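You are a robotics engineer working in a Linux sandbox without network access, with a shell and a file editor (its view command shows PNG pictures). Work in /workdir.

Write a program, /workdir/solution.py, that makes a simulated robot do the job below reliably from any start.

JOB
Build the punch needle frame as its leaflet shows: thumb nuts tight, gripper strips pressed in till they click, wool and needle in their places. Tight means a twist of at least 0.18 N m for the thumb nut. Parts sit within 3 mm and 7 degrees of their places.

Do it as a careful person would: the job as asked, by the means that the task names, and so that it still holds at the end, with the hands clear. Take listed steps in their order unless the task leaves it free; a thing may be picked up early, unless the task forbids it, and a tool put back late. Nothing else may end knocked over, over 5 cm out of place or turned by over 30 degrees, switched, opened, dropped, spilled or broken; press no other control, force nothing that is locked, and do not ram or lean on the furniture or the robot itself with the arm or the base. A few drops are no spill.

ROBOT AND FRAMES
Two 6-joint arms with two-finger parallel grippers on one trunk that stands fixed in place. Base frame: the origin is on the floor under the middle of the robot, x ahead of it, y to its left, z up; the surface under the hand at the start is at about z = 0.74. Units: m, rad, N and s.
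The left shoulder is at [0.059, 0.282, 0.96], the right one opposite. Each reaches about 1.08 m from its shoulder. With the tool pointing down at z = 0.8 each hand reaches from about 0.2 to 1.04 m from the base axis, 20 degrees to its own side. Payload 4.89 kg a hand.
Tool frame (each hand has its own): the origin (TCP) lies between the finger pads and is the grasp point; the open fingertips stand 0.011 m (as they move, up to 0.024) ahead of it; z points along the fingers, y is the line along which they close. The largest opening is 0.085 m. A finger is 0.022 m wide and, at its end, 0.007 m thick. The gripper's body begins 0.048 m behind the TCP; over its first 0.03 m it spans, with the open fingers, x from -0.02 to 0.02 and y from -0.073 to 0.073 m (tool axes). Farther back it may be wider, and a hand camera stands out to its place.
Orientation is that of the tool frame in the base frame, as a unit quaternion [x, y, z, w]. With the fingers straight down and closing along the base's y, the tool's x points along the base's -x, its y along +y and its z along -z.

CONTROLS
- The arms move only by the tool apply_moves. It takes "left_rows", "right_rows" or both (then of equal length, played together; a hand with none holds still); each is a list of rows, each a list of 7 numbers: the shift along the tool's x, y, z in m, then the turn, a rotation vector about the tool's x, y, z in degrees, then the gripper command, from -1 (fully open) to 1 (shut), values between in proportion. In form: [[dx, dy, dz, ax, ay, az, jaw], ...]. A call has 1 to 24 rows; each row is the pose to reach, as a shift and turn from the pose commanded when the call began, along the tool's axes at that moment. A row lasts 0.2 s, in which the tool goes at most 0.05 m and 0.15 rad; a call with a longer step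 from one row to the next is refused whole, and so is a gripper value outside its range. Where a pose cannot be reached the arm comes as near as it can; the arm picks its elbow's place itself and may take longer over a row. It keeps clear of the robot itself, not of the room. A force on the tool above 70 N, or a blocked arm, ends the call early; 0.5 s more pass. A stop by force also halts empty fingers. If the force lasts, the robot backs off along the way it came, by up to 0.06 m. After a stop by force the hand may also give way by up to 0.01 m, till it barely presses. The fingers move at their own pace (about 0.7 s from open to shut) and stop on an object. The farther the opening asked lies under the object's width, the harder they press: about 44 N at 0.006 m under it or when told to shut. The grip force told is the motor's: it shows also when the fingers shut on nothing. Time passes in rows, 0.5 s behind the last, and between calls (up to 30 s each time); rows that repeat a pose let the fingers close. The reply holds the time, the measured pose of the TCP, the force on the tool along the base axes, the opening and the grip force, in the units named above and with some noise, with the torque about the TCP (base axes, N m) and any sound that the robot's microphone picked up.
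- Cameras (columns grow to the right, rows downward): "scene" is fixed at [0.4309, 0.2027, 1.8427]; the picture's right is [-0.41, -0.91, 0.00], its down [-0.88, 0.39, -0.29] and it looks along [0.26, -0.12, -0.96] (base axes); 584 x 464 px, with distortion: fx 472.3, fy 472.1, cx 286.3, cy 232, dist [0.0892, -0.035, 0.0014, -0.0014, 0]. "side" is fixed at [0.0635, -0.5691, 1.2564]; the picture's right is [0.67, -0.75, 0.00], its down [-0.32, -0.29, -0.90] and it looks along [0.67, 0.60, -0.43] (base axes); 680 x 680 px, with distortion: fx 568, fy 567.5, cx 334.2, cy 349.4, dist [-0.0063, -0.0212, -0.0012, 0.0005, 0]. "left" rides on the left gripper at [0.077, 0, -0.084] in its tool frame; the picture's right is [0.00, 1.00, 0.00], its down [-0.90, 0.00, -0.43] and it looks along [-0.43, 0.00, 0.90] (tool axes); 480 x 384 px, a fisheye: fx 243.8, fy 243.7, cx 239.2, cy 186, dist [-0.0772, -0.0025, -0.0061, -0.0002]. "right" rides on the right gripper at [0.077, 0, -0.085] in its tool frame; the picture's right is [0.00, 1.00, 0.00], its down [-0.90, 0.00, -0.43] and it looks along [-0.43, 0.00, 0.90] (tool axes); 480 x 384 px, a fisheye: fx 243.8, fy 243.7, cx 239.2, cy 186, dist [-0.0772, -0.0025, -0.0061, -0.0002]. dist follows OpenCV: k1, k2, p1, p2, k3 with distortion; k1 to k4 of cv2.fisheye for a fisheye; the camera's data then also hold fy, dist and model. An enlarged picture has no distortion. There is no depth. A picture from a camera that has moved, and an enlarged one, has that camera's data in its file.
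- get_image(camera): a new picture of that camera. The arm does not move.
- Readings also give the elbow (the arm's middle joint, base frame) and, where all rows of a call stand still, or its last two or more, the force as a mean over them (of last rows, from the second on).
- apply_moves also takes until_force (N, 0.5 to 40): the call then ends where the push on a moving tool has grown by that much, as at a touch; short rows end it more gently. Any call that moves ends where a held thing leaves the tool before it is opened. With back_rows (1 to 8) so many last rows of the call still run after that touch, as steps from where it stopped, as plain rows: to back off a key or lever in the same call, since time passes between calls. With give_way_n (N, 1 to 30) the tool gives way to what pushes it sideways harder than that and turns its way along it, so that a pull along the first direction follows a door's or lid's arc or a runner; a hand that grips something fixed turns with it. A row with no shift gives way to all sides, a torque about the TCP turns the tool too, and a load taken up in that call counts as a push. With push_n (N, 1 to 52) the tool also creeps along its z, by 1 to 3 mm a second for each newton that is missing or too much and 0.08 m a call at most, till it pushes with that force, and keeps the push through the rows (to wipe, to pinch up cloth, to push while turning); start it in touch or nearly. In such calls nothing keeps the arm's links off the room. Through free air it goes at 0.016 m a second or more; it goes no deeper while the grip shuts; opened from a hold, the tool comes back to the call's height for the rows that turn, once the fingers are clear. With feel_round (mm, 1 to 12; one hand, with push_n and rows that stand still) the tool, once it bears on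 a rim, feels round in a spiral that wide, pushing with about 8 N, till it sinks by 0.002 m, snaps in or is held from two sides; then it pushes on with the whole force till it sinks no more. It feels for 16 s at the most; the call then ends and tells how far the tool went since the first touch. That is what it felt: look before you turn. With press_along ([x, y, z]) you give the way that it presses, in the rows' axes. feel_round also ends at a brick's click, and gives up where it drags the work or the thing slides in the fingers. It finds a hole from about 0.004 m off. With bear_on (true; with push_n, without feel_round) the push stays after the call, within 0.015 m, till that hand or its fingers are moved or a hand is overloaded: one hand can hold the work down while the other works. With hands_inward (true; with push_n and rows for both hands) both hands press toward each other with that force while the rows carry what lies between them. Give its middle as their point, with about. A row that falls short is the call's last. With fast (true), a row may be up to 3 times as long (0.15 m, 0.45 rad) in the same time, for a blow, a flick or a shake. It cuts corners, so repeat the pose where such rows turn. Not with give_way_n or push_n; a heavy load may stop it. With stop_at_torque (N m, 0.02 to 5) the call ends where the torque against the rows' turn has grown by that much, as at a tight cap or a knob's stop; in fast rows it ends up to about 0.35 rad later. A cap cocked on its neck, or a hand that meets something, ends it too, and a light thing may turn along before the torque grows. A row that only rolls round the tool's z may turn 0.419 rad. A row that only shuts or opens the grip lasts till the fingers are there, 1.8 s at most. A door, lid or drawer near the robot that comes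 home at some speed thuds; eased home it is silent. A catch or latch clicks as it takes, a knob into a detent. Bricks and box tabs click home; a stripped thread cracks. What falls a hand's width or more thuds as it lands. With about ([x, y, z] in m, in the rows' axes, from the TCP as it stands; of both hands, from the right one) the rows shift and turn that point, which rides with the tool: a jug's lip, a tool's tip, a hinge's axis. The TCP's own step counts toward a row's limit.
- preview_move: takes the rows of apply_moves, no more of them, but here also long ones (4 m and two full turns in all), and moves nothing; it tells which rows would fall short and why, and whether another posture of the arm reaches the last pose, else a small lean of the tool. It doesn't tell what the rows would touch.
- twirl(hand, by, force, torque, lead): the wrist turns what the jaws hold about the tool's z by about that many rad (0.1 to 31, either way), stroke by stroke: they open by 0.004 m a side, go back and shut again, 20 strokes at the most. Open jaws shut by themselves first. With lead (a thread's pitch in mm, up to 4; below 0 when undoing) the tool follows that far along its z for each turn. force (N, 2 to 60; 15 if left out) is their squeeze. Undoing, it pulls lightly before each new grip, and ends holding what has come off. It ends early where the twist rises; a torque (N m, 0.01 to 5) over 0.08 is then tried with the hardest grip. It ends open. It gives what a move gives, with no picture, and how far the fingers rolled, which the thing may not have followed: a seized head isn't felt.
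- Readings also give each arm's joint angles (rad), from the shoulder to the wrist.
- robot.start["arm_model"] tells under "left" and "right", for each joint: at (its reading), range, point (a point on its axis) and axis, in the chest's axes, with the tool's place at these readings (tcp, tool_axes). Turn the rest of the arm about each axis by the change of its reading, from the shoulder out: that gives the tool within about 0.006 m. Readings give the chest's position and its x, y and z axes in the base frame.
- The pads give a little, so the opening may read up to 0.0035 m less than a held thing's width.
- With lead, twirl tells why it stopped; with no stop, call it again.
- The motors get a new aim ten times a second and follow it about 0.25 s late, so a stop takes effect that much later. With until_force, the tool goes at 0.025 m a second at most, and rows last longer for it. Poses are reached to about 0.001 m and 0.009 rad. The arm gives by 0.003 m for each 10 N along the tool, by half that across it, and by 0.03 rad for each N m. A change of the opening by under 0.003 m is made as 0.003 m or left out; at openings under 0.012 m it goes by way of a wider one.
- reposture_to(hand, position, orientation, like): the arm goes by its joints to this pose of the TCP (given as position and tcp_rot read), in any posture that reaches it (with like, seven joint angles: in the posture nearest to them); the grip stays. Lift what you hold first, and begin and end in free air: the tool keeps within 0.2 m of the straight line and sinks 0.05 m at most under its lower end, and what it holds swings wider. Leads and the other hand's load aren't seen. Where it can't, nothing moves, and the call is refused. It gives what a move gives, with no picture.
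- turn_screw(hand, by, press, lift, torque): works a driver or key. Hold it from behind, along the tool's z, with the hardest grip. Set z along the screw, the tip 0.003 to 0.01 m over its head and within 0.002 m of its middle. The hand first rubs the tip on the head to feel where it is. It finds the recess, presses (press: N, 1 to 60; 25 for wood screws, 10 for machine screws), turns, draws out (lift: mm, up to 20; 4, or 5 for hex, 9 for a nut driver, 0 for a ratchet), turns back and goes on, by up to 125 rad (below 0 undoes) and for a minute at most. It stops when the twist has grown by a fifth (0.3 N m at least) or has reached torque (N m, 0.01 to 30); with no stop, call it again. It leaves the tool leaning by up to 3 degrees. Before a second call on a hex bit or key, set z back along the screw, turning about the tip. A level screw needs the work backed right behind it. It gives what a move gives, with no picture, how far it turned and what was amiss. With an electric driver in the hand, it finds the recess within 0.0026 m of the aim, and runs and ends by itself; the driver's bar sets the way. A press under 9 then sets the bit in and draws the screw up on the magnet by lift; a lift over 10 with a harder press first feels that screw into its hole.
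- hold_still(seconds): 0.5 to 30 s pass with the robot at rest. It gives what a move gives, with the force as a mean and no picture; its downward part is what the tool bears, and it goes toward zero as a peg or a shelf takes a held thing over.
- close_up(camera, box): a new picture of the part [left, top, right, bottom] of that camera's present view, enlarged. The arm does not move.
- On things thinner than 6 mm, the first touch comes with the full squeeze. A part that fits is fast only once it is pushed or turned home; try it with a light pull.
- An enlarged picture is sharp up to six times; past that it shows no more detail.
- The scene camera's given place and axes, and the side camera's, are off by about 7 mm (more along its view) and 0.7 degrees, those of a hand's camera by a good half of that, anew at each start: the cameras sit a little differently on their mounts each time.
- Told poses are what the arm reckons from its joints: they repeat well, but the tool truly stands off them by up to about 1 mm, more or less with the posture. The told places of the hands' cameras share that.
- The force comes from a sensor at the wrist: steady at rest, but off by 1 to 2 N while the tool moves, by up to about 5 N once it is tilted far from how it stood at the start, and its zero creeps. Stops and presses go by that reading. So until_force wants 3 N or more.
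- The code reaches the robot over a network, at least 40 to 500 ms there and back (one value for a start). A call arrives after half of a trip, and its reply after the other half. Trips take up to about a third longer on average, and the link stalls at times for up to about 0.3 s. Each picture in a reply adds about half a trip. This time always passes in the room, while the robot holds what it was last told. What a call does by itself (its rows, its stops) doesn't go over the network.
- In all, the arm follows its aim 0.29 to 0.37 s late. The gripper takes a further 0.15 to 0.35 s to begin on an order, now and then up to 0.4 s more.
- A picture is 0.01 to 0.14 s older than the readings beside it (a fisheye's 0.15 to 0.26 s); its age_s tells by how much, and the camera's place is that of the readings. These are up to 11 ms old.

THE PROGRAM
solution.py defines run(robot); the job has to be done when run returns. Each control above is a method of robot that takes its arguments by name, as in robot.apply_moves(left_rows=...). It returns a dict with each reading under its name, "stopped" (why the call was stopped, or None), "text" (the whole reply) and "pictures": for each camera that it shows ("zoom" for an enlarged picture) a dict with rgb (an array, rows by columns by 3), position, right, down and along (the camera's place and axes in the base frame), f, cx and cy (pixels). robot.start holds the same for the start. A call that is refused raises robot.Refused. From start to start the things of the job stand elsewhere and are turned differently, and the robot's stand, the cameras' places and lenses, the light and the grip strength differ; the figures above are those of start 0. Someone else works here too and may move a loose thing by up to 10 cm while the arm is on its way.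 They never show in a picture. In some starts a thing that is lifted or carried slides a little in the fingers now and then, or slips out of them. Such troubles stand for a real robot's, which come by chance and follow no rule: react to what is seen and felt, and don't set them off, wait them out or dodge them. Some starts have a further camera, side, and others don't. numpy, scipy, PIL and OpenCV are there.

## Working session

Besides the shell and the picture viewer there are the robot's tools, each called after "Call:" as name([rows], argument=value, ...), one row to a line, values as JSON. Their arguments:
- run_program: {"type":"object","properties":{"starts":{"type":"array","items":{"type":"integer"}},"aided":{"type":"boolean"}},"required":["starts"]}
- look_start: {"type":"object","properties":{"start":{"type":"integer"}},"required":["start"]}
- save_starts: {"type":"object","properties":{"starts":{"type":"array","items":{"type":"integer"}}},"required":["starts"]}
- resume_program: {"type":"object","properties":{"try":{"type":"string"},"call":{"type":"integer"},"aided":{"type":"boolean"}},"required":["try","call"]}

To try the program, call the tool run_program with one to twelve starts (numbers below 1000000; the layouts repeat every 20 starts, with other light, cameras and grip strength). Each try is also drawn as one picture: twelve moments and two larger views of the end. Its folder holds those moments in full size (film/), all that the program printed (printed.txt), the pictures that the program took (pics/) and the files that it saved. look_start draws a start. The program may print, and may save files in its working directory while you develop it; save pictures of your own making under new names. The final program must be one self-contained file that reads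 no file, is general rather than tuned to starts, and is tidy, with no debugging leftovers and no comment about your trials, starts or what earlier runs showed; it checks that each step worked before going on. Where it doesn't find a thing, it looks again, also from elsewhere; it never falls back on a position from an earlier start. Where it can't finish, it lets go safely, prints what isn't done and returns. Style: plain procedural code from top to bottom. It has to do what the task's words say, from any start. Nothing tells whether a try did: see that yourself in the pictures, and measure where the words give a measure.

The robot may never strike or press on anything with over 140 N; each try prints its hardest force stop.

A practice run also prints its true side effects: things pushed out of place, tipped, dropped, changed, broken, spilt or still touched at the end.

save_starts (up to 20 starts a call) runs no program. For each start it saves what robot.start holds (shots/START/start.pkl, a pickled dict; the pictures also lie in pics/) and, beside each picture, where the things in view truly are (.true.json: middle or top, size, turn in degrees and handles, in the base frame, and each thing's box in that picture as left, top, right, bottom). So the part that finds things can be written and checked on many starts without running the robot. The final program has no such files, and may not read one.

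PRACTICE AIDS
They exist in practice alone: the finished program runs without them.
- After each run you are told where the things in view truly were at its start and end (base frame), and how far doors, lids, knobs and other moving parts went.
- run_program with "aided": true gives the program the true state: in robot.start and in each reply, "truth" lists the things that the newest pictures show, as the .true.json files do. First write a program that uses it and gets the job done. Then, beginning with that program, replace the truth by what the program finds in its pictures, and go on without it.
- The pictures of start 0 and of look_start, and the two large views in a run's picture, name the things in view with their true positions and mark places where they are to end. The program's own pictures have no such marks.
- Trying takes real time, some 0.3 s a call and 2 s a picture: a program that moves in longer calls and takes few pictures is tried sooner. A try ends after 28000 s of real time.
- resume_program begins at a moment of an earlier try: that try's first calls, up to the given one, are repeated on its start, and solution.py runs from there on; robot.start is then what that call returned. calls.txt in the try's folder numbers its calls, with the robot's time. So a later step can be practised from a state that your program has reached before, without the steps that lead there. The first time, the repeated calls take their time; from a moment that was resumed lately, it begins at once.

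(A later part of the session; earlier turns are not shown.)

View /tmp/s.png

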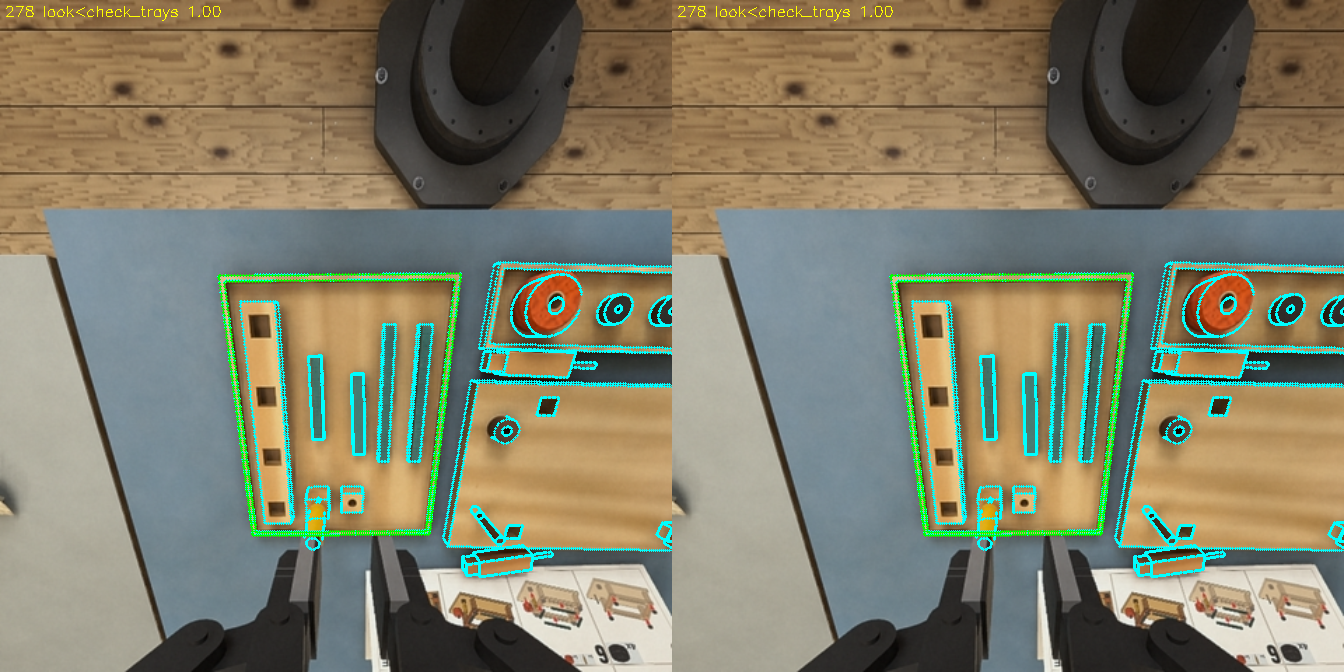

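```bash
cd /workdir; wc -l src/*.py; cat src/p0_shapes.py
```

```text
   356 src/p0_shapes.py
   269 src/p1_arm.py
   656 src/p2_see.py
   281 src/p3_plan.py
   577 src/p4_job.py
  2139 total
"""Builds the punch needle frame of the leaflet with two arms, guided by the hand cameras.

Poses are 4 x 4 matrices in the robot's base frame. Every thing is a set of simple blocks, which
serve both to find it in a picture and to keep the hands clear of it.
"""
import itertools
from contextlib import suppress
from functools import lru_cache

import cv2
import numpy as np
from numpy.linalg import inv, norm
from scipy.optimize import least_squares, linprog
from scipy.spatial.transform import Rotation


class Setback(Exception):
    """A step did not come out as planned."""


# ---------------------------------------------------------------- geometry

def pose(place=(0, 0, 0), turn=(0, 0, 0)):
    """A pose from its place and its rotation vector."""
    T = np.eye(4)
    T[:3, :3] = Rotation.from_rotvec(turn).as_matrix()
    T[:3, 3] = place
    return T


def flat(x, y, z, yaw=0.0):
    """An upright pose."""
    return pose((x, y, z), (0, 0, yaw))


def put(T, points):
    """Points of the frame T, in the frame around it."""
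    return np.asarray(points, float) @ T[:3, :3].T + T[:3, 3]


def turn_of(T):
    return Rotation.from_matrix(T[..., :3, :3]).as_rotvec()


def shifted(T, shift):
    T = T.copy()
    T[..., :3, 3] += shift
    return T


def turned(T, turn, about):
    """The pose after a turn (base axes) about a point."""
    return pose(about, turn) @ shifted(T, -np.asarray(about))


def unit(v):
    return v / np.maximum(norm(v, axis=-1, keepdims=True), 1e-12)


def grid(*axes):
    """All combinations of the values, one in each row."""
    return np.stack(np.meshgrid(*axes, indexing="ij"), -1).reshape(-1, len(axes))


def box(length, width, bottom, top, x=0, y=0):
    """A block, from sizes in mm: its middle, its half sizes in m, and 0 for square."""
    return np.array([x, y, (bottom + top) / 2, length / 2, width / 2, (top - bottom) / 2, 0]) / 1000


def rod(across, bottom, top, x=0, y=0, tapering_to=None):
    """An upright round block: as a box, with the lower and upper radius, and 1 for round."""
    return box(across, tapering_to or across, bottom, top, x, y) + [0, 0, 0, 0, 0, 0, 1]


def lathe(*profile):
    """The round blocks of a turned part, from pairs of diameter and height in mm."""
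    return [rod(d0, z0, z1, tapering_to=d1) for (d0, z0), (d1, z1) in zip(profile, profile[1:]) if z1 > z0]


def pack(bodies):
    """The blocks of (blocks, pose) pairs as arrays of middles, axes, half sizes and roundness."""
    blocks = np.vstack([b for b, _ in bodies])
    half, is_round = blocks[:, 3:6].copy(), blocks[:, 6] > 0
    half[is_round, :2] = half[is_round, :2].mean(1, keepdims=True)
    return (np.vstack([put(T, b[:, :3]) for b, T in bodies]),
            np.vstack([np.tile(T[:3, :3], (len(b), 1, 1)) for b, T in bodies]), half, is_round)


def largest(triples):
    return np.maximum(np.maximum(triples[..., 0], triples[..., 1]), triples[..., 2])


def distances(packed, points):
    """How far each point lies outside each block; negative inside."""
    middle, axes, half, is_round = packed
    local = np.abs((points - middle[:, None]) @ axes)
    local[is_round, :, 0] = norm(local[is_round, :, :2], axis=-1)
    local[is_round, :, 1] = 0
    over = local - half[:, None]
    return np.sqrt(np.maximum(over, 0) ** 2 @ np.ones(3)) + np.minimum(largest(over), 0)


def near(packed, point, radius):
    """The blocks within radius of a point."""
    keep = distances(packed, np.reshape(point, (1, 3)))[:, 0] < radius
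    return tuple(a[keep] for a in packed)


def hidden(packed, points, eye, skin):
    """Which points the blocks, thinned by skin, hide from the eye."""
    middle, axes, half, is_round = packed
    half = np.maximum(half[:, None] - skin, 1e-5)
    start, ray = (points - middle[:, None]) @ axes, (eye - points) @ axes + 1e-12
    a, b = (-half - start) / ray, (half - start) / ray
    enter, leave = np.minimum(a, b), np.maximum(a, b)
    s, r = start[is_round, :, :2], ray[is_round, :, :2]
    square = (r * r).sum(-1)
    mid = -(s * r).sum(-1) / square
    chord = np.sqrt(np.maximum(mid ** 2 - ((s * s).sum(-1) - half[is_round, :, 0] ** 2) / square, 0))
    enter[is_round, :, :2], leave[is_round, :, :2] = (mid - chord)[..., None], (mid + chord)[..., None]
    return (np.minimum(-largest(-leave), 1) > np.maximum(largest(enter), 0)).any(0)


def shell(block, spacing, inset=0.0):
    """Points on the faces of a block, moved inward by inset."""
    half = np.maximum(block[3:6] - inset, 1e-6)
    counts = np.ceil(2 * half / spacing - 0.01).astype(int) + 1
    points = grid(*[np.linspace(-1, 1, n) for n in counts])
    points = points[np.abs(points).max(1) == 1]
    if block[6]:
        rim = np.abs(points[:, :2]).max(1, keepdims=True)
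        radius = np.interp(points[:, 2:], [-1, 1], half[:2])
        return block[:3] + np.c_[unit(points[:, :2]) * rim * radius, points[:, 2] * half[2]]
    return block[:3] + points * half


def stroke(a, b, spacing):
    """Points along a straight edge, each with the edge's direction."""
    count = max(2, round(norm(b - a) / spacing))
    along = (np.arange(count)[:, None] + 0.5) / count
    return np.c_[a + along * (b - a), np.tile(unit(b - a), (count, 1))]


def block_edges(block, spacing):
    """Points, directions and outward directions along the edges of a block."""
    middle, half, found = block[:3], block[3:6], []
    if block[6]:
        for side, radius in zip((-1, 1), half[:2]):
            angles = np.linspace(0, 2 * np.pi, max(16, int(6.3 * radius / spacing)), endpoint=False)
            out = np.c_[np.cos(angles), np.sin(angles), 0 * angles]
            up = np.array([0, 0, side])
            found.append(np.c_[middle + radius * out + up * half[2], np.cross(up, out), out, 0 * out + up])
        return np.vstack(found)
    for axis, sign_v, sign_w in itertools.product(range(3), (-1, 1), (-1, 1)):
        u, v, w = np.roll(np.eye(3), -axis, 0) * [[1], [sign_v], [sign_w]]
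        line = stroke(middle + (v + w - u) * half, middle + (v + w + u) * half, spacing)
        found.append(np.c_[line, np.tile(np.r_[v, w], (len(line), 1))])
    return np.vstack(found)


def resting(hull, T):
    """The pose T, shifted so that the hull's lowest point is on the floor and its middle over the origin."""
    low, high = put(T, hull).min(0), put(T, hull).max(0)
    return shifted(T, np.r_[-(low + high)[:2] / 2, -low[2]])


WOOD = ((0.03, -0.02, -0.25), (0.1, 0.14, 0.7))


def model(solids, holes=(), tint=WOOD, folds=2, tumbles=(), rims=None):
    """A kind of thing. tint: its log red/green, blue/green and green against the base's wood,
    and their spreads. folds: in how many turns about its z it is the same. tumbles: how it may lie
    when upset. rims: the only edges of a smoothly turned part, as diameters and heights."""
    solids = np.array(solids)
    own = pack([(solids, np.eye(4))])
    hull = np.vstack([shell(b, 0.012) for b in solids])
    size = np.ptp(hull, axis=0).max()
    spacing = np.clip(size / 80, 0.0012, 0.003)
    edges = np.vstack([block_edges(b, spacing) for b in solids])
    for a, b in ((1, -1), (-1, 1)):
        beside = edges[:, :3] + 3e-4 * (a * edges[:, 6:9] + b * edges[:, 9:])
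        edges = edges[distances(own, beside).min(0) > 0]
    if rims:
        edges = np.vstack([np.split(block_edges(rod(across, z, z), spacing), 2)[0] for across, z in rims])
    skin = np.vstack([shell(b, np.clip(size / 30, 0.003, 0.01 if size > 0.28 else 0.005)) for b in solids])
    skin = skin[norm(skin[:, None] - edges[:, :3], axis=-1).min(1) > 0.002]
    skin = skin[(distances(own, skin) < 1e-4).sum(0) <= 1]
    for hole in holes:
        rim = block_edges(hole, spacing / 2)
        edges = np.vstack([edges, rim[np.abs(rim[:, 2] - hole[2]) > hole[5] - 1e-6]])
        skin = skin[distances(pack([(hole[None], np.eye(4))]), skin)[0] > 0.001]
    rests = [resting(hull, pose(turn=turn)) for turn in ((0, 0, 0), *tumbles)]
    return dict(solids=solids, own=own, hull=hull, balls=np.c_[hull, 0 * hull[:, 0]], size=size, spacing=spacing,
                edges=edges[:, :6], skin=skin, core=np.vstack([shell(b, size / 12, 0.0015) for b in solids]),
                tint=np.array(tint), folds=folds, rests=rests, middle=(hull.min(0) + hull.max(0)) / 2)


def tray(length, width, height):
    walls = [box(5, width, 0, height, x=s * (length - 5) / 2) for s in (-1, 1)]
    walls += [box(length - 10, 5, 0, height, y=s * (width - 5) / 2) for s in (-1, 1)]
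    return model([box(length - 10, width - 10, 0, 6), *walls])


# ---------------------------------------------------------------- the kit

TABLE = 0.74
UP = np.array([0, 0, 1.0])
TOPPLED = ((0, np.pi / 2, 0),)
ROLLED = ((np.pi / 2, 0, 0), (np.pi, 0, 0))
CORNERS = [(x, y) for y in (85, -85) for x in (-147, 83)]
SPINDLE_HOLE, NEEDLE_HOLDER = (135, 60), (135, -60)
SOCKETS = [("leg", flat(x, -0.085, 0.01)) for x in (-0.108, -0.036, 0.036, 0.108)]
SOCKETS += [("spindle", flat(0.1, 0.015, 0.009)), ("needle", flat(0.1, -0.03, 0.01))]
LOOSE_PARTS = {"wool": 1, "nut": 4, "long strip": 2, "short strip": 2, "long rail": 2, "short rail": 2}
FIXTURES = ("base", "wide tray", "narrow tray")
TEAL = ((-0.6, 0.3, -0.5), (0.2, 0.14, 0.7))
KINDS = {
    "base": model([box(340, 220, -24, 0), rod(28, 0, 22, *NEEDLE_HOLDER)],
                  [box(20.7, 20.7, -18, 0, x, y) for x, y in CORNERS]
                  + [rod(10.5, -19, 0, *SPINDLE_HOLE), rod(10.5, 0, 22, *NEEDLE_HOLDER)],
                  tint=((0, 0, -0.1), (0.22, 0.25, 0.9)), folds=1),
    "wide tray": tray(310, 250, 15.5),
    "narrow tray": tray(342, 80.5, 14),
    "rack": model([box(260, 36, 6, 28, 0, -85), box(28, 28, 6, 28, 100, 15), box(28, 28, 6, 46, 100, -30)]),
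    "leg": model([box(20, 20, 0, 18), box(26, 26, 18, 92), rod(6, 92, 126)],
                 tint=((0.12, -0.11, -0.3), (0.09, 0.13, 0.6)), folds=4, tumbles=TOPPLED),
    "spindle": model([rod(10, 0, 85)], tint=((0.03, 0.14, -0.95), (0.13, 0.22, 0.55)), folds=12, tumbles=TOPPLED),
    "long rail": model([box(260, 30, 0, 10), box(200, 30, 10, 20)],
                       [box(157, 13, 14, 20), rod(7.5, 0, 10, -115), rod(7.5, 0, 10, 115)],
                       tint=((0.13, -0.1, -0.42), (0.09, 0.12, 0.6)), tumbles=ROLLED),
    "short rail": model([box(140, 30, 0, 10), box(200, 30, 10, 20)],
                        [box(96, 13, 14, 20), rod(7.5, 10, 20, -85), rod(7.5, 10, 20, 85)],
                        tint=((0.31, -0.22, -0.75), (0.11, 0.22, 0.6)), tumbles=ROLLED),
    "nut": model([rod(18, 0, 4), rod(27.6, 4, 16)], [rod(6.5, 0, 16)],
                 tint=((-0.12, 0.28, -1.15), (0.14, 0.2, 0.6)), folds=12, tumbles=ROLLED),
    "stud": model(lathe((6, 112.5), (6, 125), (4, 126)), tint=((0, 0, 0), (9, 9, 9)), rims=((6, 125), (4, 126))),
    "long strip": model([box(155, 12, 0, 14)], tint=TEAL, tumbles=ROLLED[:1]),
    "short strip": model([box(95, 12, 0, 14)], tint=TEAL, tumbles=ROLLED[:1]),
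    "wool": model(lathe((46, 0), (54, 4), (54, 37), (44, 42)), [rod(13.7, 0, 42)],
                  tint=((0.57, -0.28, -0.65), (0.18, 0.28, 0.6)), folds=12, tumbles=TOPPLED),
    "needle": model(lathe((1.5, 0), (3.3, 6), (3.3, 22), (5, 22), (9.3, 26), (9.3, 35.5), (13.7, 35.5), (20.2, 41),
                          (18.7, 53), (21, 75), (17.9, 102), (20.3, 112.5), (13.6, 118.7)),
                    tint=((0.03, -0.9, -0.05), (0.13, 0.42, 0.6)), folds=12, tumbles=TOPPLED, rims=[(13.6, 118.7)]),
}

# ---------------------------------------------------------------- what is known of the room

things, lost = [], []  # the things whose poses are known; parts that have gone astray
furniture = {"table": (box(4000, 4000, -100, 0)[None], flat(0, 0, TABLE))}  # and the leaflet, once it is found


def add(name, T):
    """A new thing. hand and grip tell who holds it and how, origin where it was taken from; seat is
    its pose on the base once it is mounted, ideal the pose that it is meant to have there.
    A stray is an unclear find of a search, and may be a mistake as long as it has not been held."""
    things.append(dict(name=name, kind=KINDS[name], pose=T, hand=None, grip=None, seat=None, ideal=None,
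                       origin=T, trouble=0, stray=False))
    return things[-1]


def forget(thing):
    things[:] = [t for t in things if t is not thing]


def lose(thing):
    """Notes that a part is no longer where it was thought to be."""
    forget(thing)
    lost.append(thing)


def named(*names):
    return [t for t in things if t["name"] in names]


def riders(thing):
    """What is mounted on a thing."""
    return [t for t in things if t["seat"] is not None] if thing["name"] == "base" else []


def move(thing, T):
    """Gives a thing a new pose, with what is mounted on it."""
    thing["pose"] = T
    for rider in riders(thing):
        rider["pose"] = T @ rider["seat"]


def held_by(hand):
    return next((t for t in things if t["hand"] == hand), None)


def middle_of(thing):
    return put(thing["pose"], thing["kind"]["middle"])


def length_of(thing):
    """The level direction in which a thing lies; for one that stands, straight ahead."""
    length = thing["pose"][:3, 2 if thing["kind"]["folds"] > 2 else 0]
    return unit(length * [1, 1, 0] * np.copysign(1, length[0])) if abs(length[2]) < 0.7 else np.array([1.0, 0, 0])


def at_rest(left_out=None):
    """The things that are not held, as blocks with their poses."""
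    return [(t["kind"]["solids"], t["pose"]) for t in things if not t["hand"] and t is not left_out]


def obstacles(left_out=None, more=()):
    return pack([*furniture.values(), *at_rest(left_out), *more])


def is_over(fixture, points):
    """Which points lie over the floor of a tray, or over the base."""
    slab = fixture["kind"]["solids"][0]
    return (np.abs(put(inv(fixture["pose"]), points)[..., :2]) < slab[3:5]).all(-1)


def floor_at(points):
    """The height of the table, tray floor or base under each point."""
    heights = np.full(len(points), TABLE)
    for fixture in named(*FIXTURES):
        heights[is_over(fixture, np.c_[points[:, :2], heights])] = TABLE + 2 * fixture["kind"]["solids"][0, 5]
    return heights


def top_at(points, reach):
    """The height of the highest thing within reach of each point, studs and other thin parts aside."""
    middle, axes, half, is_round = pack(at_rest())
    tops = (middle[:, 2] + (np.abs(axes[:, 2]) * half).sum(1)) * (half[:, 0] > 0.006)
    is_near = distances((middle * [1, 1, 0], axes, half, is_round), points * [1, 1, 0]) < reach
    return (tops[:, None] * is_near).max(0)


def come_to_rest(kind, T):
    """The pose of a thing that is laid, as at T, on whatever there is at about that height or below."""
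    points, middle = put(T, np.vstack([kind["hull"], kind["edges"][::2, :3]])), put(T, kind["middle"])
    packed, ground = near(pack(at_rest()), middle, kind["size"]), floor_at(points)
    for height in np.arange(TABLE + 0.007, points[:, 2].min() + 0.045, 0.002) if len(packed[0]) else ():
        ground[distances(packed, np.c_[points[:, :2], 0 * ground + height]).min(0) < 0] = height + 0.001
    arms = np.c_[0 * ground + 1, (points - middle)[:, :2]]
    lift, dx, dy = linprog([1, 0, 0], -arms, points[:, 2] - ground, bounds=[(-1, 1), (-0.5, 0.5), (-0.5, 0.5)]).x
    return shifted(turned(T, (dy, -dx, 0), middle), lift * UP)


def sunk_in(thing, other):
    """How much of a thing would lie inside another."""
    points = put(inv(other["pose"]) @ thing["pose"], thing["kind"]["core"])
    return (distances(other["kind"]["own"], points).min(0) < 0).mean()


def has_room(thing):
    """Whether a thing can be where it seems to be, beside the things that are known."""
    in_socket = thing["pose"][2, 2] > 0.9 and thing["name"] in dict(SOCKETS)
    others = [t for t in things if t is not thing and not (in_socket and t["name"] == "rack")]
    return (distances(pack(furniture.values()), middle_of(thing)[None]).min() > -0.003
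            and all(max(sunk_in(thing, t), sunk_in(t, thing)) < 0.2 for t in others))
```

```bash
cd /workdir; cat src/p3_plan.py
```

```text
# ---------------------------------------------------------------- planning

# Where a part may be held: the point (mm), the axis across which the fingers close (3 is from corner to corner),
# the width there, and how far the fingertips may reach past the point.
RAIL_HOLDS = [((x, 0, 10), 1, 30, (7, 3, -1)) for x in (0, -35, 35, -65, 65)]
RAIL_HOLDS += [((x, 0, 10), 2, 20, (10, 4)) for x in (0, -35, 35)]
STRIP_HOLDS = [((x, 0, z), axis, width, (4, 2, -1.5))
               for x in (0, -16, 16, -32, 32, -58, 58) for z, axis, width in ((7, 1, 12), (8, 2, 16))]
HOLDS = {
    "leg": [((0, 0, z), 1, 26, (14, 8, 2)) for z in (80, 55, 32)] + [((0, 0, z), 3, 36, (9, 3)) for z in (80, 55)],
    "spindle": [((0, 0, z), 1, 10, (12, 2, -2)) for z in (70, 45, 14)],
    "needle": [((0, 0, 100), 1, 20, (18,)), ((0, 0, 72), 1, 21, (8, 2)), ((0, 0, 42), 1, 20.5, (8, 2))],
    "wool": [((0, 0, 23), 1, 54, (12, 6))],
    "nut": [((0, 0, 10), axis, 27, (7, 4, 1)) for axis in (1, 0)],
    "long rail": RAIL_HOLDS, "short rail": RAIL_HOLDS, "long strip": STRIP_HOLDS, "short strip": STRIP_HOLDS,
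}
# How deep each part goes onto or into its place.
DEPTHS = {"leg": 0.018, "spindle": 0.019, "needle": 0.036, "wool": 0.066, "nut": 0.008,
          "long rail": 0.034, "short rail": 0.024, "long strip": 0.005, "short strip": 0.005}
SETTING_DOWN, MID_TABLE = 0.02, (0.55, 0.03)
# How far above its place a part stands before it is turned or pressed home.
PROUD = {"nut": 0.006, "long strip": 0.0014, "short strip": 0.0014}


def hover(depth):
    """The height over a place from which a part is aimed at it."""
    return max(depth + 0.02, 0.038)


@lru_cache
def grasps_of(name):
    """The tool poses in a part's frame that hold it, with their widths and what speaks against each."""
    kind, found = KINDS[name], []
    pad = grid(np.linspace(-0.01, 0.01, 6), [0], np.linspace(-0.029, -0.001, 15))
    for (point, axis, width, bites), tilt, flip in itertools.product(HOLDS[name], np.arange(24), (0, np.pi)):
        point, width = np.array(point) / 1000, width / 1000
        across = ((0, 0, np.pi / 2), (0, 0, 0), (np.pi / 2, 0, 0), (0, 0, np.pi / 4))[axis]
        at = pose(point, across) @ DOWN @ pose(turn=(0, tilt * np.pi / 12, 0))
        for bite in bites:
            tips = at @ flat(0, 0, bite / 1000, flip)
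            grasp = tips @ pose((0, 0, -fingertip(width)))
            cover = (distances(kind["own"], put(tips, pad)).min(0) < 0).mean()
            if cover > 0.06 and clearance(kind["own"], grasp, gripper_balls(width + 0.006), 0.002) >= 0.002:
                lever = norm(np.cross(point - kind["middle"], UP))
                low = abs(point[2] - HOLDS[name][0][0][2] / 1000)
                found.append((grasp, width, 0.6 * (1 - min(cover / 0.35, 1)) + 6 * lever + 2 * low + (axis == 3)))
    return [np.array(column) for column in zip(*found)]


def twins(thing, T):
    """The poses in which the thing is the same as at T."""
    folds = thing["kind"]["folds"]
    return [T @ flat(0, 0, 0, 2 * np.pi * k / folds) for k in range(folds)]


def rate_grasps(hand, thing, T, lift, grasps=None):
    """For each grasp, with the thing at T or a twin of it: the least cost (inf if the hand cannot
    come there and rise by lift), with that twin and the opening to come and go with.
    Grasps that are given are taken already, and need less room to spare."""
    poses, widths, _ = grasps or grasps_of(thing["name"])
    needed = 0.0002 if grasps else 0.001
    costs, choices = np.full(len(poses), np.inf), [None] * len(poses)
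    room = obstacles(thing)
    around = near(room, T[:3, 3], 0.3)
    with_it = near(obstacles(thing, [(thing["kind"]["solids"], T)]), T[:3, 3], 0.3)
    for twin in twins(thing, T):
        tools = twin @ poses
        spare, roll, _, joints = posture(hand, tools)
        spare = np.minimum(spare, posture(hand, shifted(tools, lift * UP))[0])
        lean = np.arccos(np.clip(-tools[:, 2, 2], -1, 1))
        ease = lean + 0.04 * roll ** 2 + 25 * np.maximum(0.012 - spare, 0)
        for k in np.flatnonzero((spare > needed) & (lean < 1.1) & (ease < costs)):
            if arm_clearance(room, joints[k:k + 1])[0] < 0.01:
                continue
            shut = clearance(around, tools[k], gripper_balls(widths[k]), 0.003)
            for slack in (0.006, 0.003, 0.0017) if shut > needed else ():
                balls, gap = gripper_balls(widths[k] + 2 * slack), shut
                for height in (0, 0.015, 0.04, 0.07):
                    if gap > needed:
                        gap = clearance(with_it, shifted(tools[k], min(height, lift) * UP), balls, gap)
                cost = ease[k] + 300 * (0.003 - gap) + 40 * (0.006 - slack) + 0.6 * (slack < 0.003)
                if gap > needed and cost < costs[k]:
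                    costs[k], choices[k] = cost, (twin, widths[k] + 2 * slack)
                if gap >= shut:
                    break
    return costs, choices


def meeting(giver, thing, first, second):
    """A pose for a part in the air at which both hands can hold it with those grasps, or None."""
    between = unit(second[:3, 2] - first[:3, 2]) * HANDS[giver]
    onto_y = pose(turn=unit(np.cross(between, [0, 1, 1e-6])) * np.arccos(np.clip(between[1], -1, 1)))
    centre, packed = named("base")[0]["pose"][:3, 3], obstacles(thing)
    options = []
    for height, yaw, spin in itertools.product((0.9, 0.96, 1.02), (0, -0.4, 0.4), np.arange(18) * np.pi / 9):
        T = flat(0, 0, 0, yaw) @ pose(turn=(0, spin, 0)) @ onto_y
        T = shifted(T, [centre[0] - 0.16, 0.05, height] - put(T, (first + second)[:3, 3] / 2))
        options.append((abs(yaw) + 10 * height + (T @ first)[2, 2] + (T @ second)[2, 2], T))
    for _, T in sorted(options, key=lambda pair: pair[0]):
        if clearance(packed, T, thing["kind"]["balls"], 0.03) < 0.03:
            continue
        for hand, grasp in ((giver, first), (OTHER[giver], second)):
            tools = np.array([T @ grasp, T @ grasp @ pose((0, 0, -0.07))])
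            spare, _, _, joints = posture(hand, tools)
            if (spare.min() < 0.01 or tools[0, 2, 2] > 0.05 or arm_clearance(packed, joints).min() < 0.02
                    or clearance(packed, tools[0], gripper_balls(0.04), 0.02) < 0.02):
                break
        else:
            return T
    return None


@lru_cache(maxsize=None)
def can_share(name, first, second):
    """Whether a second hand can come in, hold on and let the first one go; the grasps are given by number."""
    poses, widths, _ = grasps_of(name)
    if poses[first, :3, 2] @ poses[second, :3, 2] > 0.26:
        return False
    blocks = pack([(gripper(widths[first] + extra), poses[first]) for extra in (0, 0.012)])
    return all(clearance(blocks, poses[second] @ pose((0, 0, -back)), gripper_balls(widths[second] + extra), 0.003)
               >= 0.003 for back, extra in ((0, 0), (0, 0.012), (0.02, 0.012), (0.04, 0.012)))


def station(thing, T, depth):
    """A pose at which a thing may be taken or put down, with each hand's rating of the grasps there."""
    return dict({hand: rate_grasps(hand, thing, T, hover(depth) + 0.005) for hand in HANDS}, pose=T, depth=depth)


def route(thing, start, end, passes=0):
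    """The cheapest way to take a thing from one station to another, passing it so often from hand to hand; or None."""
    name, (poses, widths, flaws), options = thing["name"], grasps_of(thing["name"]), []
    in_line = 1.5 * np.abs(poses[:, :3, 2] @ poses[:, :3, 2].T) if passes else None
    for hand in HANDS:
        picks, puts = start[hand][0], end[OTHER[hand] if passes == 1 else hand][0] + flaws
        if passes:
            totals = (picks + flaws)[:, None] + puts + passes + in_line * (passes == 1)
            options += [(totals[i, j], hand, [i, j]) for i, j in zip(*np.nonzero(totals < np.inf))]
        else:
            options += [(picks[i] + puts[i], hand, [i]) for i in np.flatnonzero(picks + puts < np.inf)]
    options = sorted(options)[:4000]
    if passes == 2:
        options = sorted((cost + flaws[k] + in_line[i, k] + in_line[k, j], hand, [i, k, j])
                         for cost, hand, (i, j) in options[:100] for k in range(len(poses)))
    shared = (option for option in options if all(can_share(name, *pair) for pair in zip(option[2], option[2][1:])))
    for cost, hand, chain in itertools.islice(shared, 150):
        if all(meeting(giver, thing, poses[a], poses[b]) is not None
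               for giver, a, b in zip((hand, OTHER[hand]), chain, chain[1:])):
            twin, opening = start[hand][1][chain[0]]
            return dict(cost=cost, hand=hand, twin=twin, opening=opening, goal=end["pose"], depth=end["depth"],
                        holds=[(poses[k], widths[k]) for k in chain])
    return None


def cost_of(way):
    return way["cost"] if way else np.inf


def steady_rests(thing):
    """The ways in which a thing can be left on a floor: a slender one only lying."""
    return thing["kind"]["rests"][1 if thing["name"] in dict(SOCKETS) else 0:]


def resting_places(thing, rest=None):
    """Poses, with their depths, where a thing can be put down for a while; mid-table ones first."""
    kind, base, packed = thing["kind"], named("base")[0], obstacles(thing)
    if thing["name"] == "leg" and rest is None:
        for x, y in CORNERS:
            T = base["pose"] @ flat(x / 1000, y / 1000, -0.018)
            if not any(norm((leg["pose"] - T)[:2, 3]) < 0.02 for leg in named("leg")):
                yield T, DEPTHS["leg"]
    rest = steady_rests(thing)[0] if rest is None else rest
    places = []
    framed = any("rail" in t["name"] for t in riders(base))
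    for holder in named(*FIXTURES[framed:]):
        slab = holder["kind"]["solids"][0]
        for x, y, yaw in grid(*[np.arange(-3, 4) * half / 3.5 for half in slab[3:5]], (0, np.pi / 2)):
            T = holder["pose"] @ flat(x, y, slab[2] + slab[5], yaw) @ rest
            if (np.abs(put(inv(holder["pose"]) @ T, kind["hull"])[:, :2]) < slab[3:5] - 0.014).all():
                places.append(T)
    balls, given = kind["balls"], []
    for T in sorted(places, key=lambda T: norm(T[:2, 3] - MID_TABLE)):
        if (all(np.dot(apart(T, other), (1, 0.1)) > 0.04 for other in given)
                and clearance(packed, shifted(T, 0.02 * UP), balls, 0.018) >= 0.018
                and all(clearance(pack([(t["kind"]["solids"], t["pose"])]), T, balls, 0.018) >= 0.018
                        for t in things if t is not thing and t["name"] not in FIXTURES)):
            given.append(T)
            yield T, SETTING_DOWN


def detour(thing, start, end):
    """The first carry of the cheapest chain of them, over resting places where a thing lies on any side; or None."""
    rests = [flat(0, 0, 0, yaw) @ rest for rest in steady_rests(thing) for yaw in (0, np.pi)]
    stops = [station(thing, *place) for rest in rests for place in itertools.islice(resting_places(thing, rest), 4)]
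    between = np.array([[cost_of(route(thing, a, b)) + 0.6 for b in stops] for a in stops])
    for passes in (0, 1) * bool(stops):
        onward = np.array([cost_of(route(thing, stop, end, passes)) for stop in stops])
        onward = np.minimum(onward, (between + onward).min(1))
        ways = [(route(thing, start, stop), cost) for stop, cost in zip(stops, onward) if cost < np.inf]
        if any(way for way, _ in ways):
            return min(ways, key=lambda pair: cost_of(pair[0]) + pair[1])[0]
    return None


def plan(thing, goal):
    """The next carry that gets a thing to the goal: straight there, by way of a resting place that both hands
    reach, or from hand to hand; failing these, by a longer way. None if there is none."""
    start, end = station(thing, thing["pose"], 0.025), station(thing, goal, DEPTHS[thing["name"]])
    if all(start[hand][0].min() == np.inf for hand in HANDS):
        return None
    ways = [route(thing, start, end)]
    for passes in (0, 1):
        if passes and not any(ways):
            ways.append(route(thing, start, end, passes))
        for place in itertools.islice(resting_places(thing), 4):
            if min(map(cost_of, ways)) < (np.inf if passes else 1.6):
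                break
            stop = station(thing, *place)
            then = route(thing, stop, end)
            first = then and route(thing, start, stop, passes)
            if first:
                ways.append(dict(first, cost=first["cost"] + then["cost"] + 0.6))
    return min(ways, key=cost_of) or detour(thing, start, end) or route(thing, start, end, 2)


def finger_on(thing, shift=(0, 0, 0), alongs=(0, -0.3, 0.3), asides=(0, -0.003, 0.003, -0.006, 0.006)):
    """The hand and the tool pose with which shut fingertips bear on a thing's top, and can move by shift; or None.
    They may be off its middle by those shares of its length, and aside."""
    hull, packed, balls = put(thing["pose"], thing["kind"]["hull"]), obstacles(thing), gripper_balls(0)
    length, corners, options = length_of(thing), np.vstack([shell(block, 0.05) for block in gripper(0)[:2]]), []
    for along, aside, lean, yaw in itertools.product(alongs, asides, LEANS, COMPASS):
        point = middle_of(thing) + along * thing["kind"]["size"] * length
        point[2] = hull[norm((hull - point)[:, :2], axis=1) < 0.015, 2].max(initial=TABLE)
        T = pose(turn=lean) @ flat(0, 0, 0, yaw + np.arcsin(length[1])) @ DOWN
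        tips = put(T, corners)
        T = shifted(T, point + aside * np.cross(UP, length) - tips[tips[:, 2] < tips[:, 2].min() + 1e-4].mean(0))
        cost = norm(lean) * (1 + 500 * abs(aside)) + abs(along) + 20 * abs(aside)
        options += [(cost + np.dot(apart(aim[hand], T), (0.3, 0.03)), hand, T) for hand in HANDS]
    for _, hand, T in sorted(options, key=lambda option: option[0]):
        sliding = [T, *slide(T, shifted(T, shift), 0.012)]
        way = np.array([shifted(S, height * UP) for S in sliding for height in (0, 0.04)])
        spare, roll, _, joints = posture(hand, way)
        if (spare.min() > 0.005 and np.abs(roll).max() < 2.4 and arm_clearance(packed, joints).min() > 0.01
                and all(clearance(packed, S, balls, 0.002) >= 0.002 for S in way)):
            return hand, T
    return None


def plan_slide(thing):
    """For a thing that the fingers cannot get around: the hand, its pose on the thing, and the shift
    that slides it to where they can. None if there is no such way."""
    start, packed, balls = thing["pose"], obstacles(thing), thing["kind"]["balls"]
    front = min(put(t["pose"], t["kind"]["hull"])[:, 0].min() for t in named(*FIXTURES))
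    axes = np.array([length_of(thing), np.cross(UP, length_of(thing))])
    sizes = (np.array([0, 20, 40, 60, 90, 120]), np.array([0, 3, 6, 10, 15, 22, 40, 70]))
    shifts = grid(*[np.unique([-size, size]) / 1000 for size in sizes]) @ axes
    ways = []
    for shift in sorted(shifts, key=norm)[1:]:
        path, middle = slide(start, shifted(start, shift), 0.005), middle_of(thing) + shift
        if (middle[0] < front or np.ptp(floor_at(np.array([middle, middle - shift])))
                or any(clearance(packed, shifted(T, 0.003 * UP), balls, 0) < -0.0005 for T in path)):
            continue
        cost = min(rate_grasps(hand, thing, path[-1], 0.05)[0].min() for hand in HANDS)
        finger = cost < np.inf and finger_on(thing, shift)
        if finger:
            ways.append((cost + 3 * norm(shift), (*finger, shift)))
        if len(ways) > 7:
            break
    return min(ways, key=lambda way: way[0])[1] if ways else None


def plan_room(thing, holder):
    """As plan_slide, for easing a tray away, once, from a thing that is wedged beside it."""
    local, half = put(inv(holder["pose"]), middle_of(thing))[:2], holder["kind"]["hull"].max(0)[:2]
    side = np.argmax(np.abs(local) - half)
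    shift = -0.03 * np.sign(local[side]) * holder["pose"][:3, side]
    others = [(t["kind"]["solids"], t["pose"]) for t in things if not is_over(holder, middle_of(t))]
    free = distances(pack(others), put(shifted(holder["pose"], shift), holder["kind"]["hull"])).min() > 0.002
    finger = free and not holder["trouble"] and 0 < abs(local[side]) - half[side] < 0.03 and finger_on(holder, shift)
    return (*finger, shift) if finger else None
```

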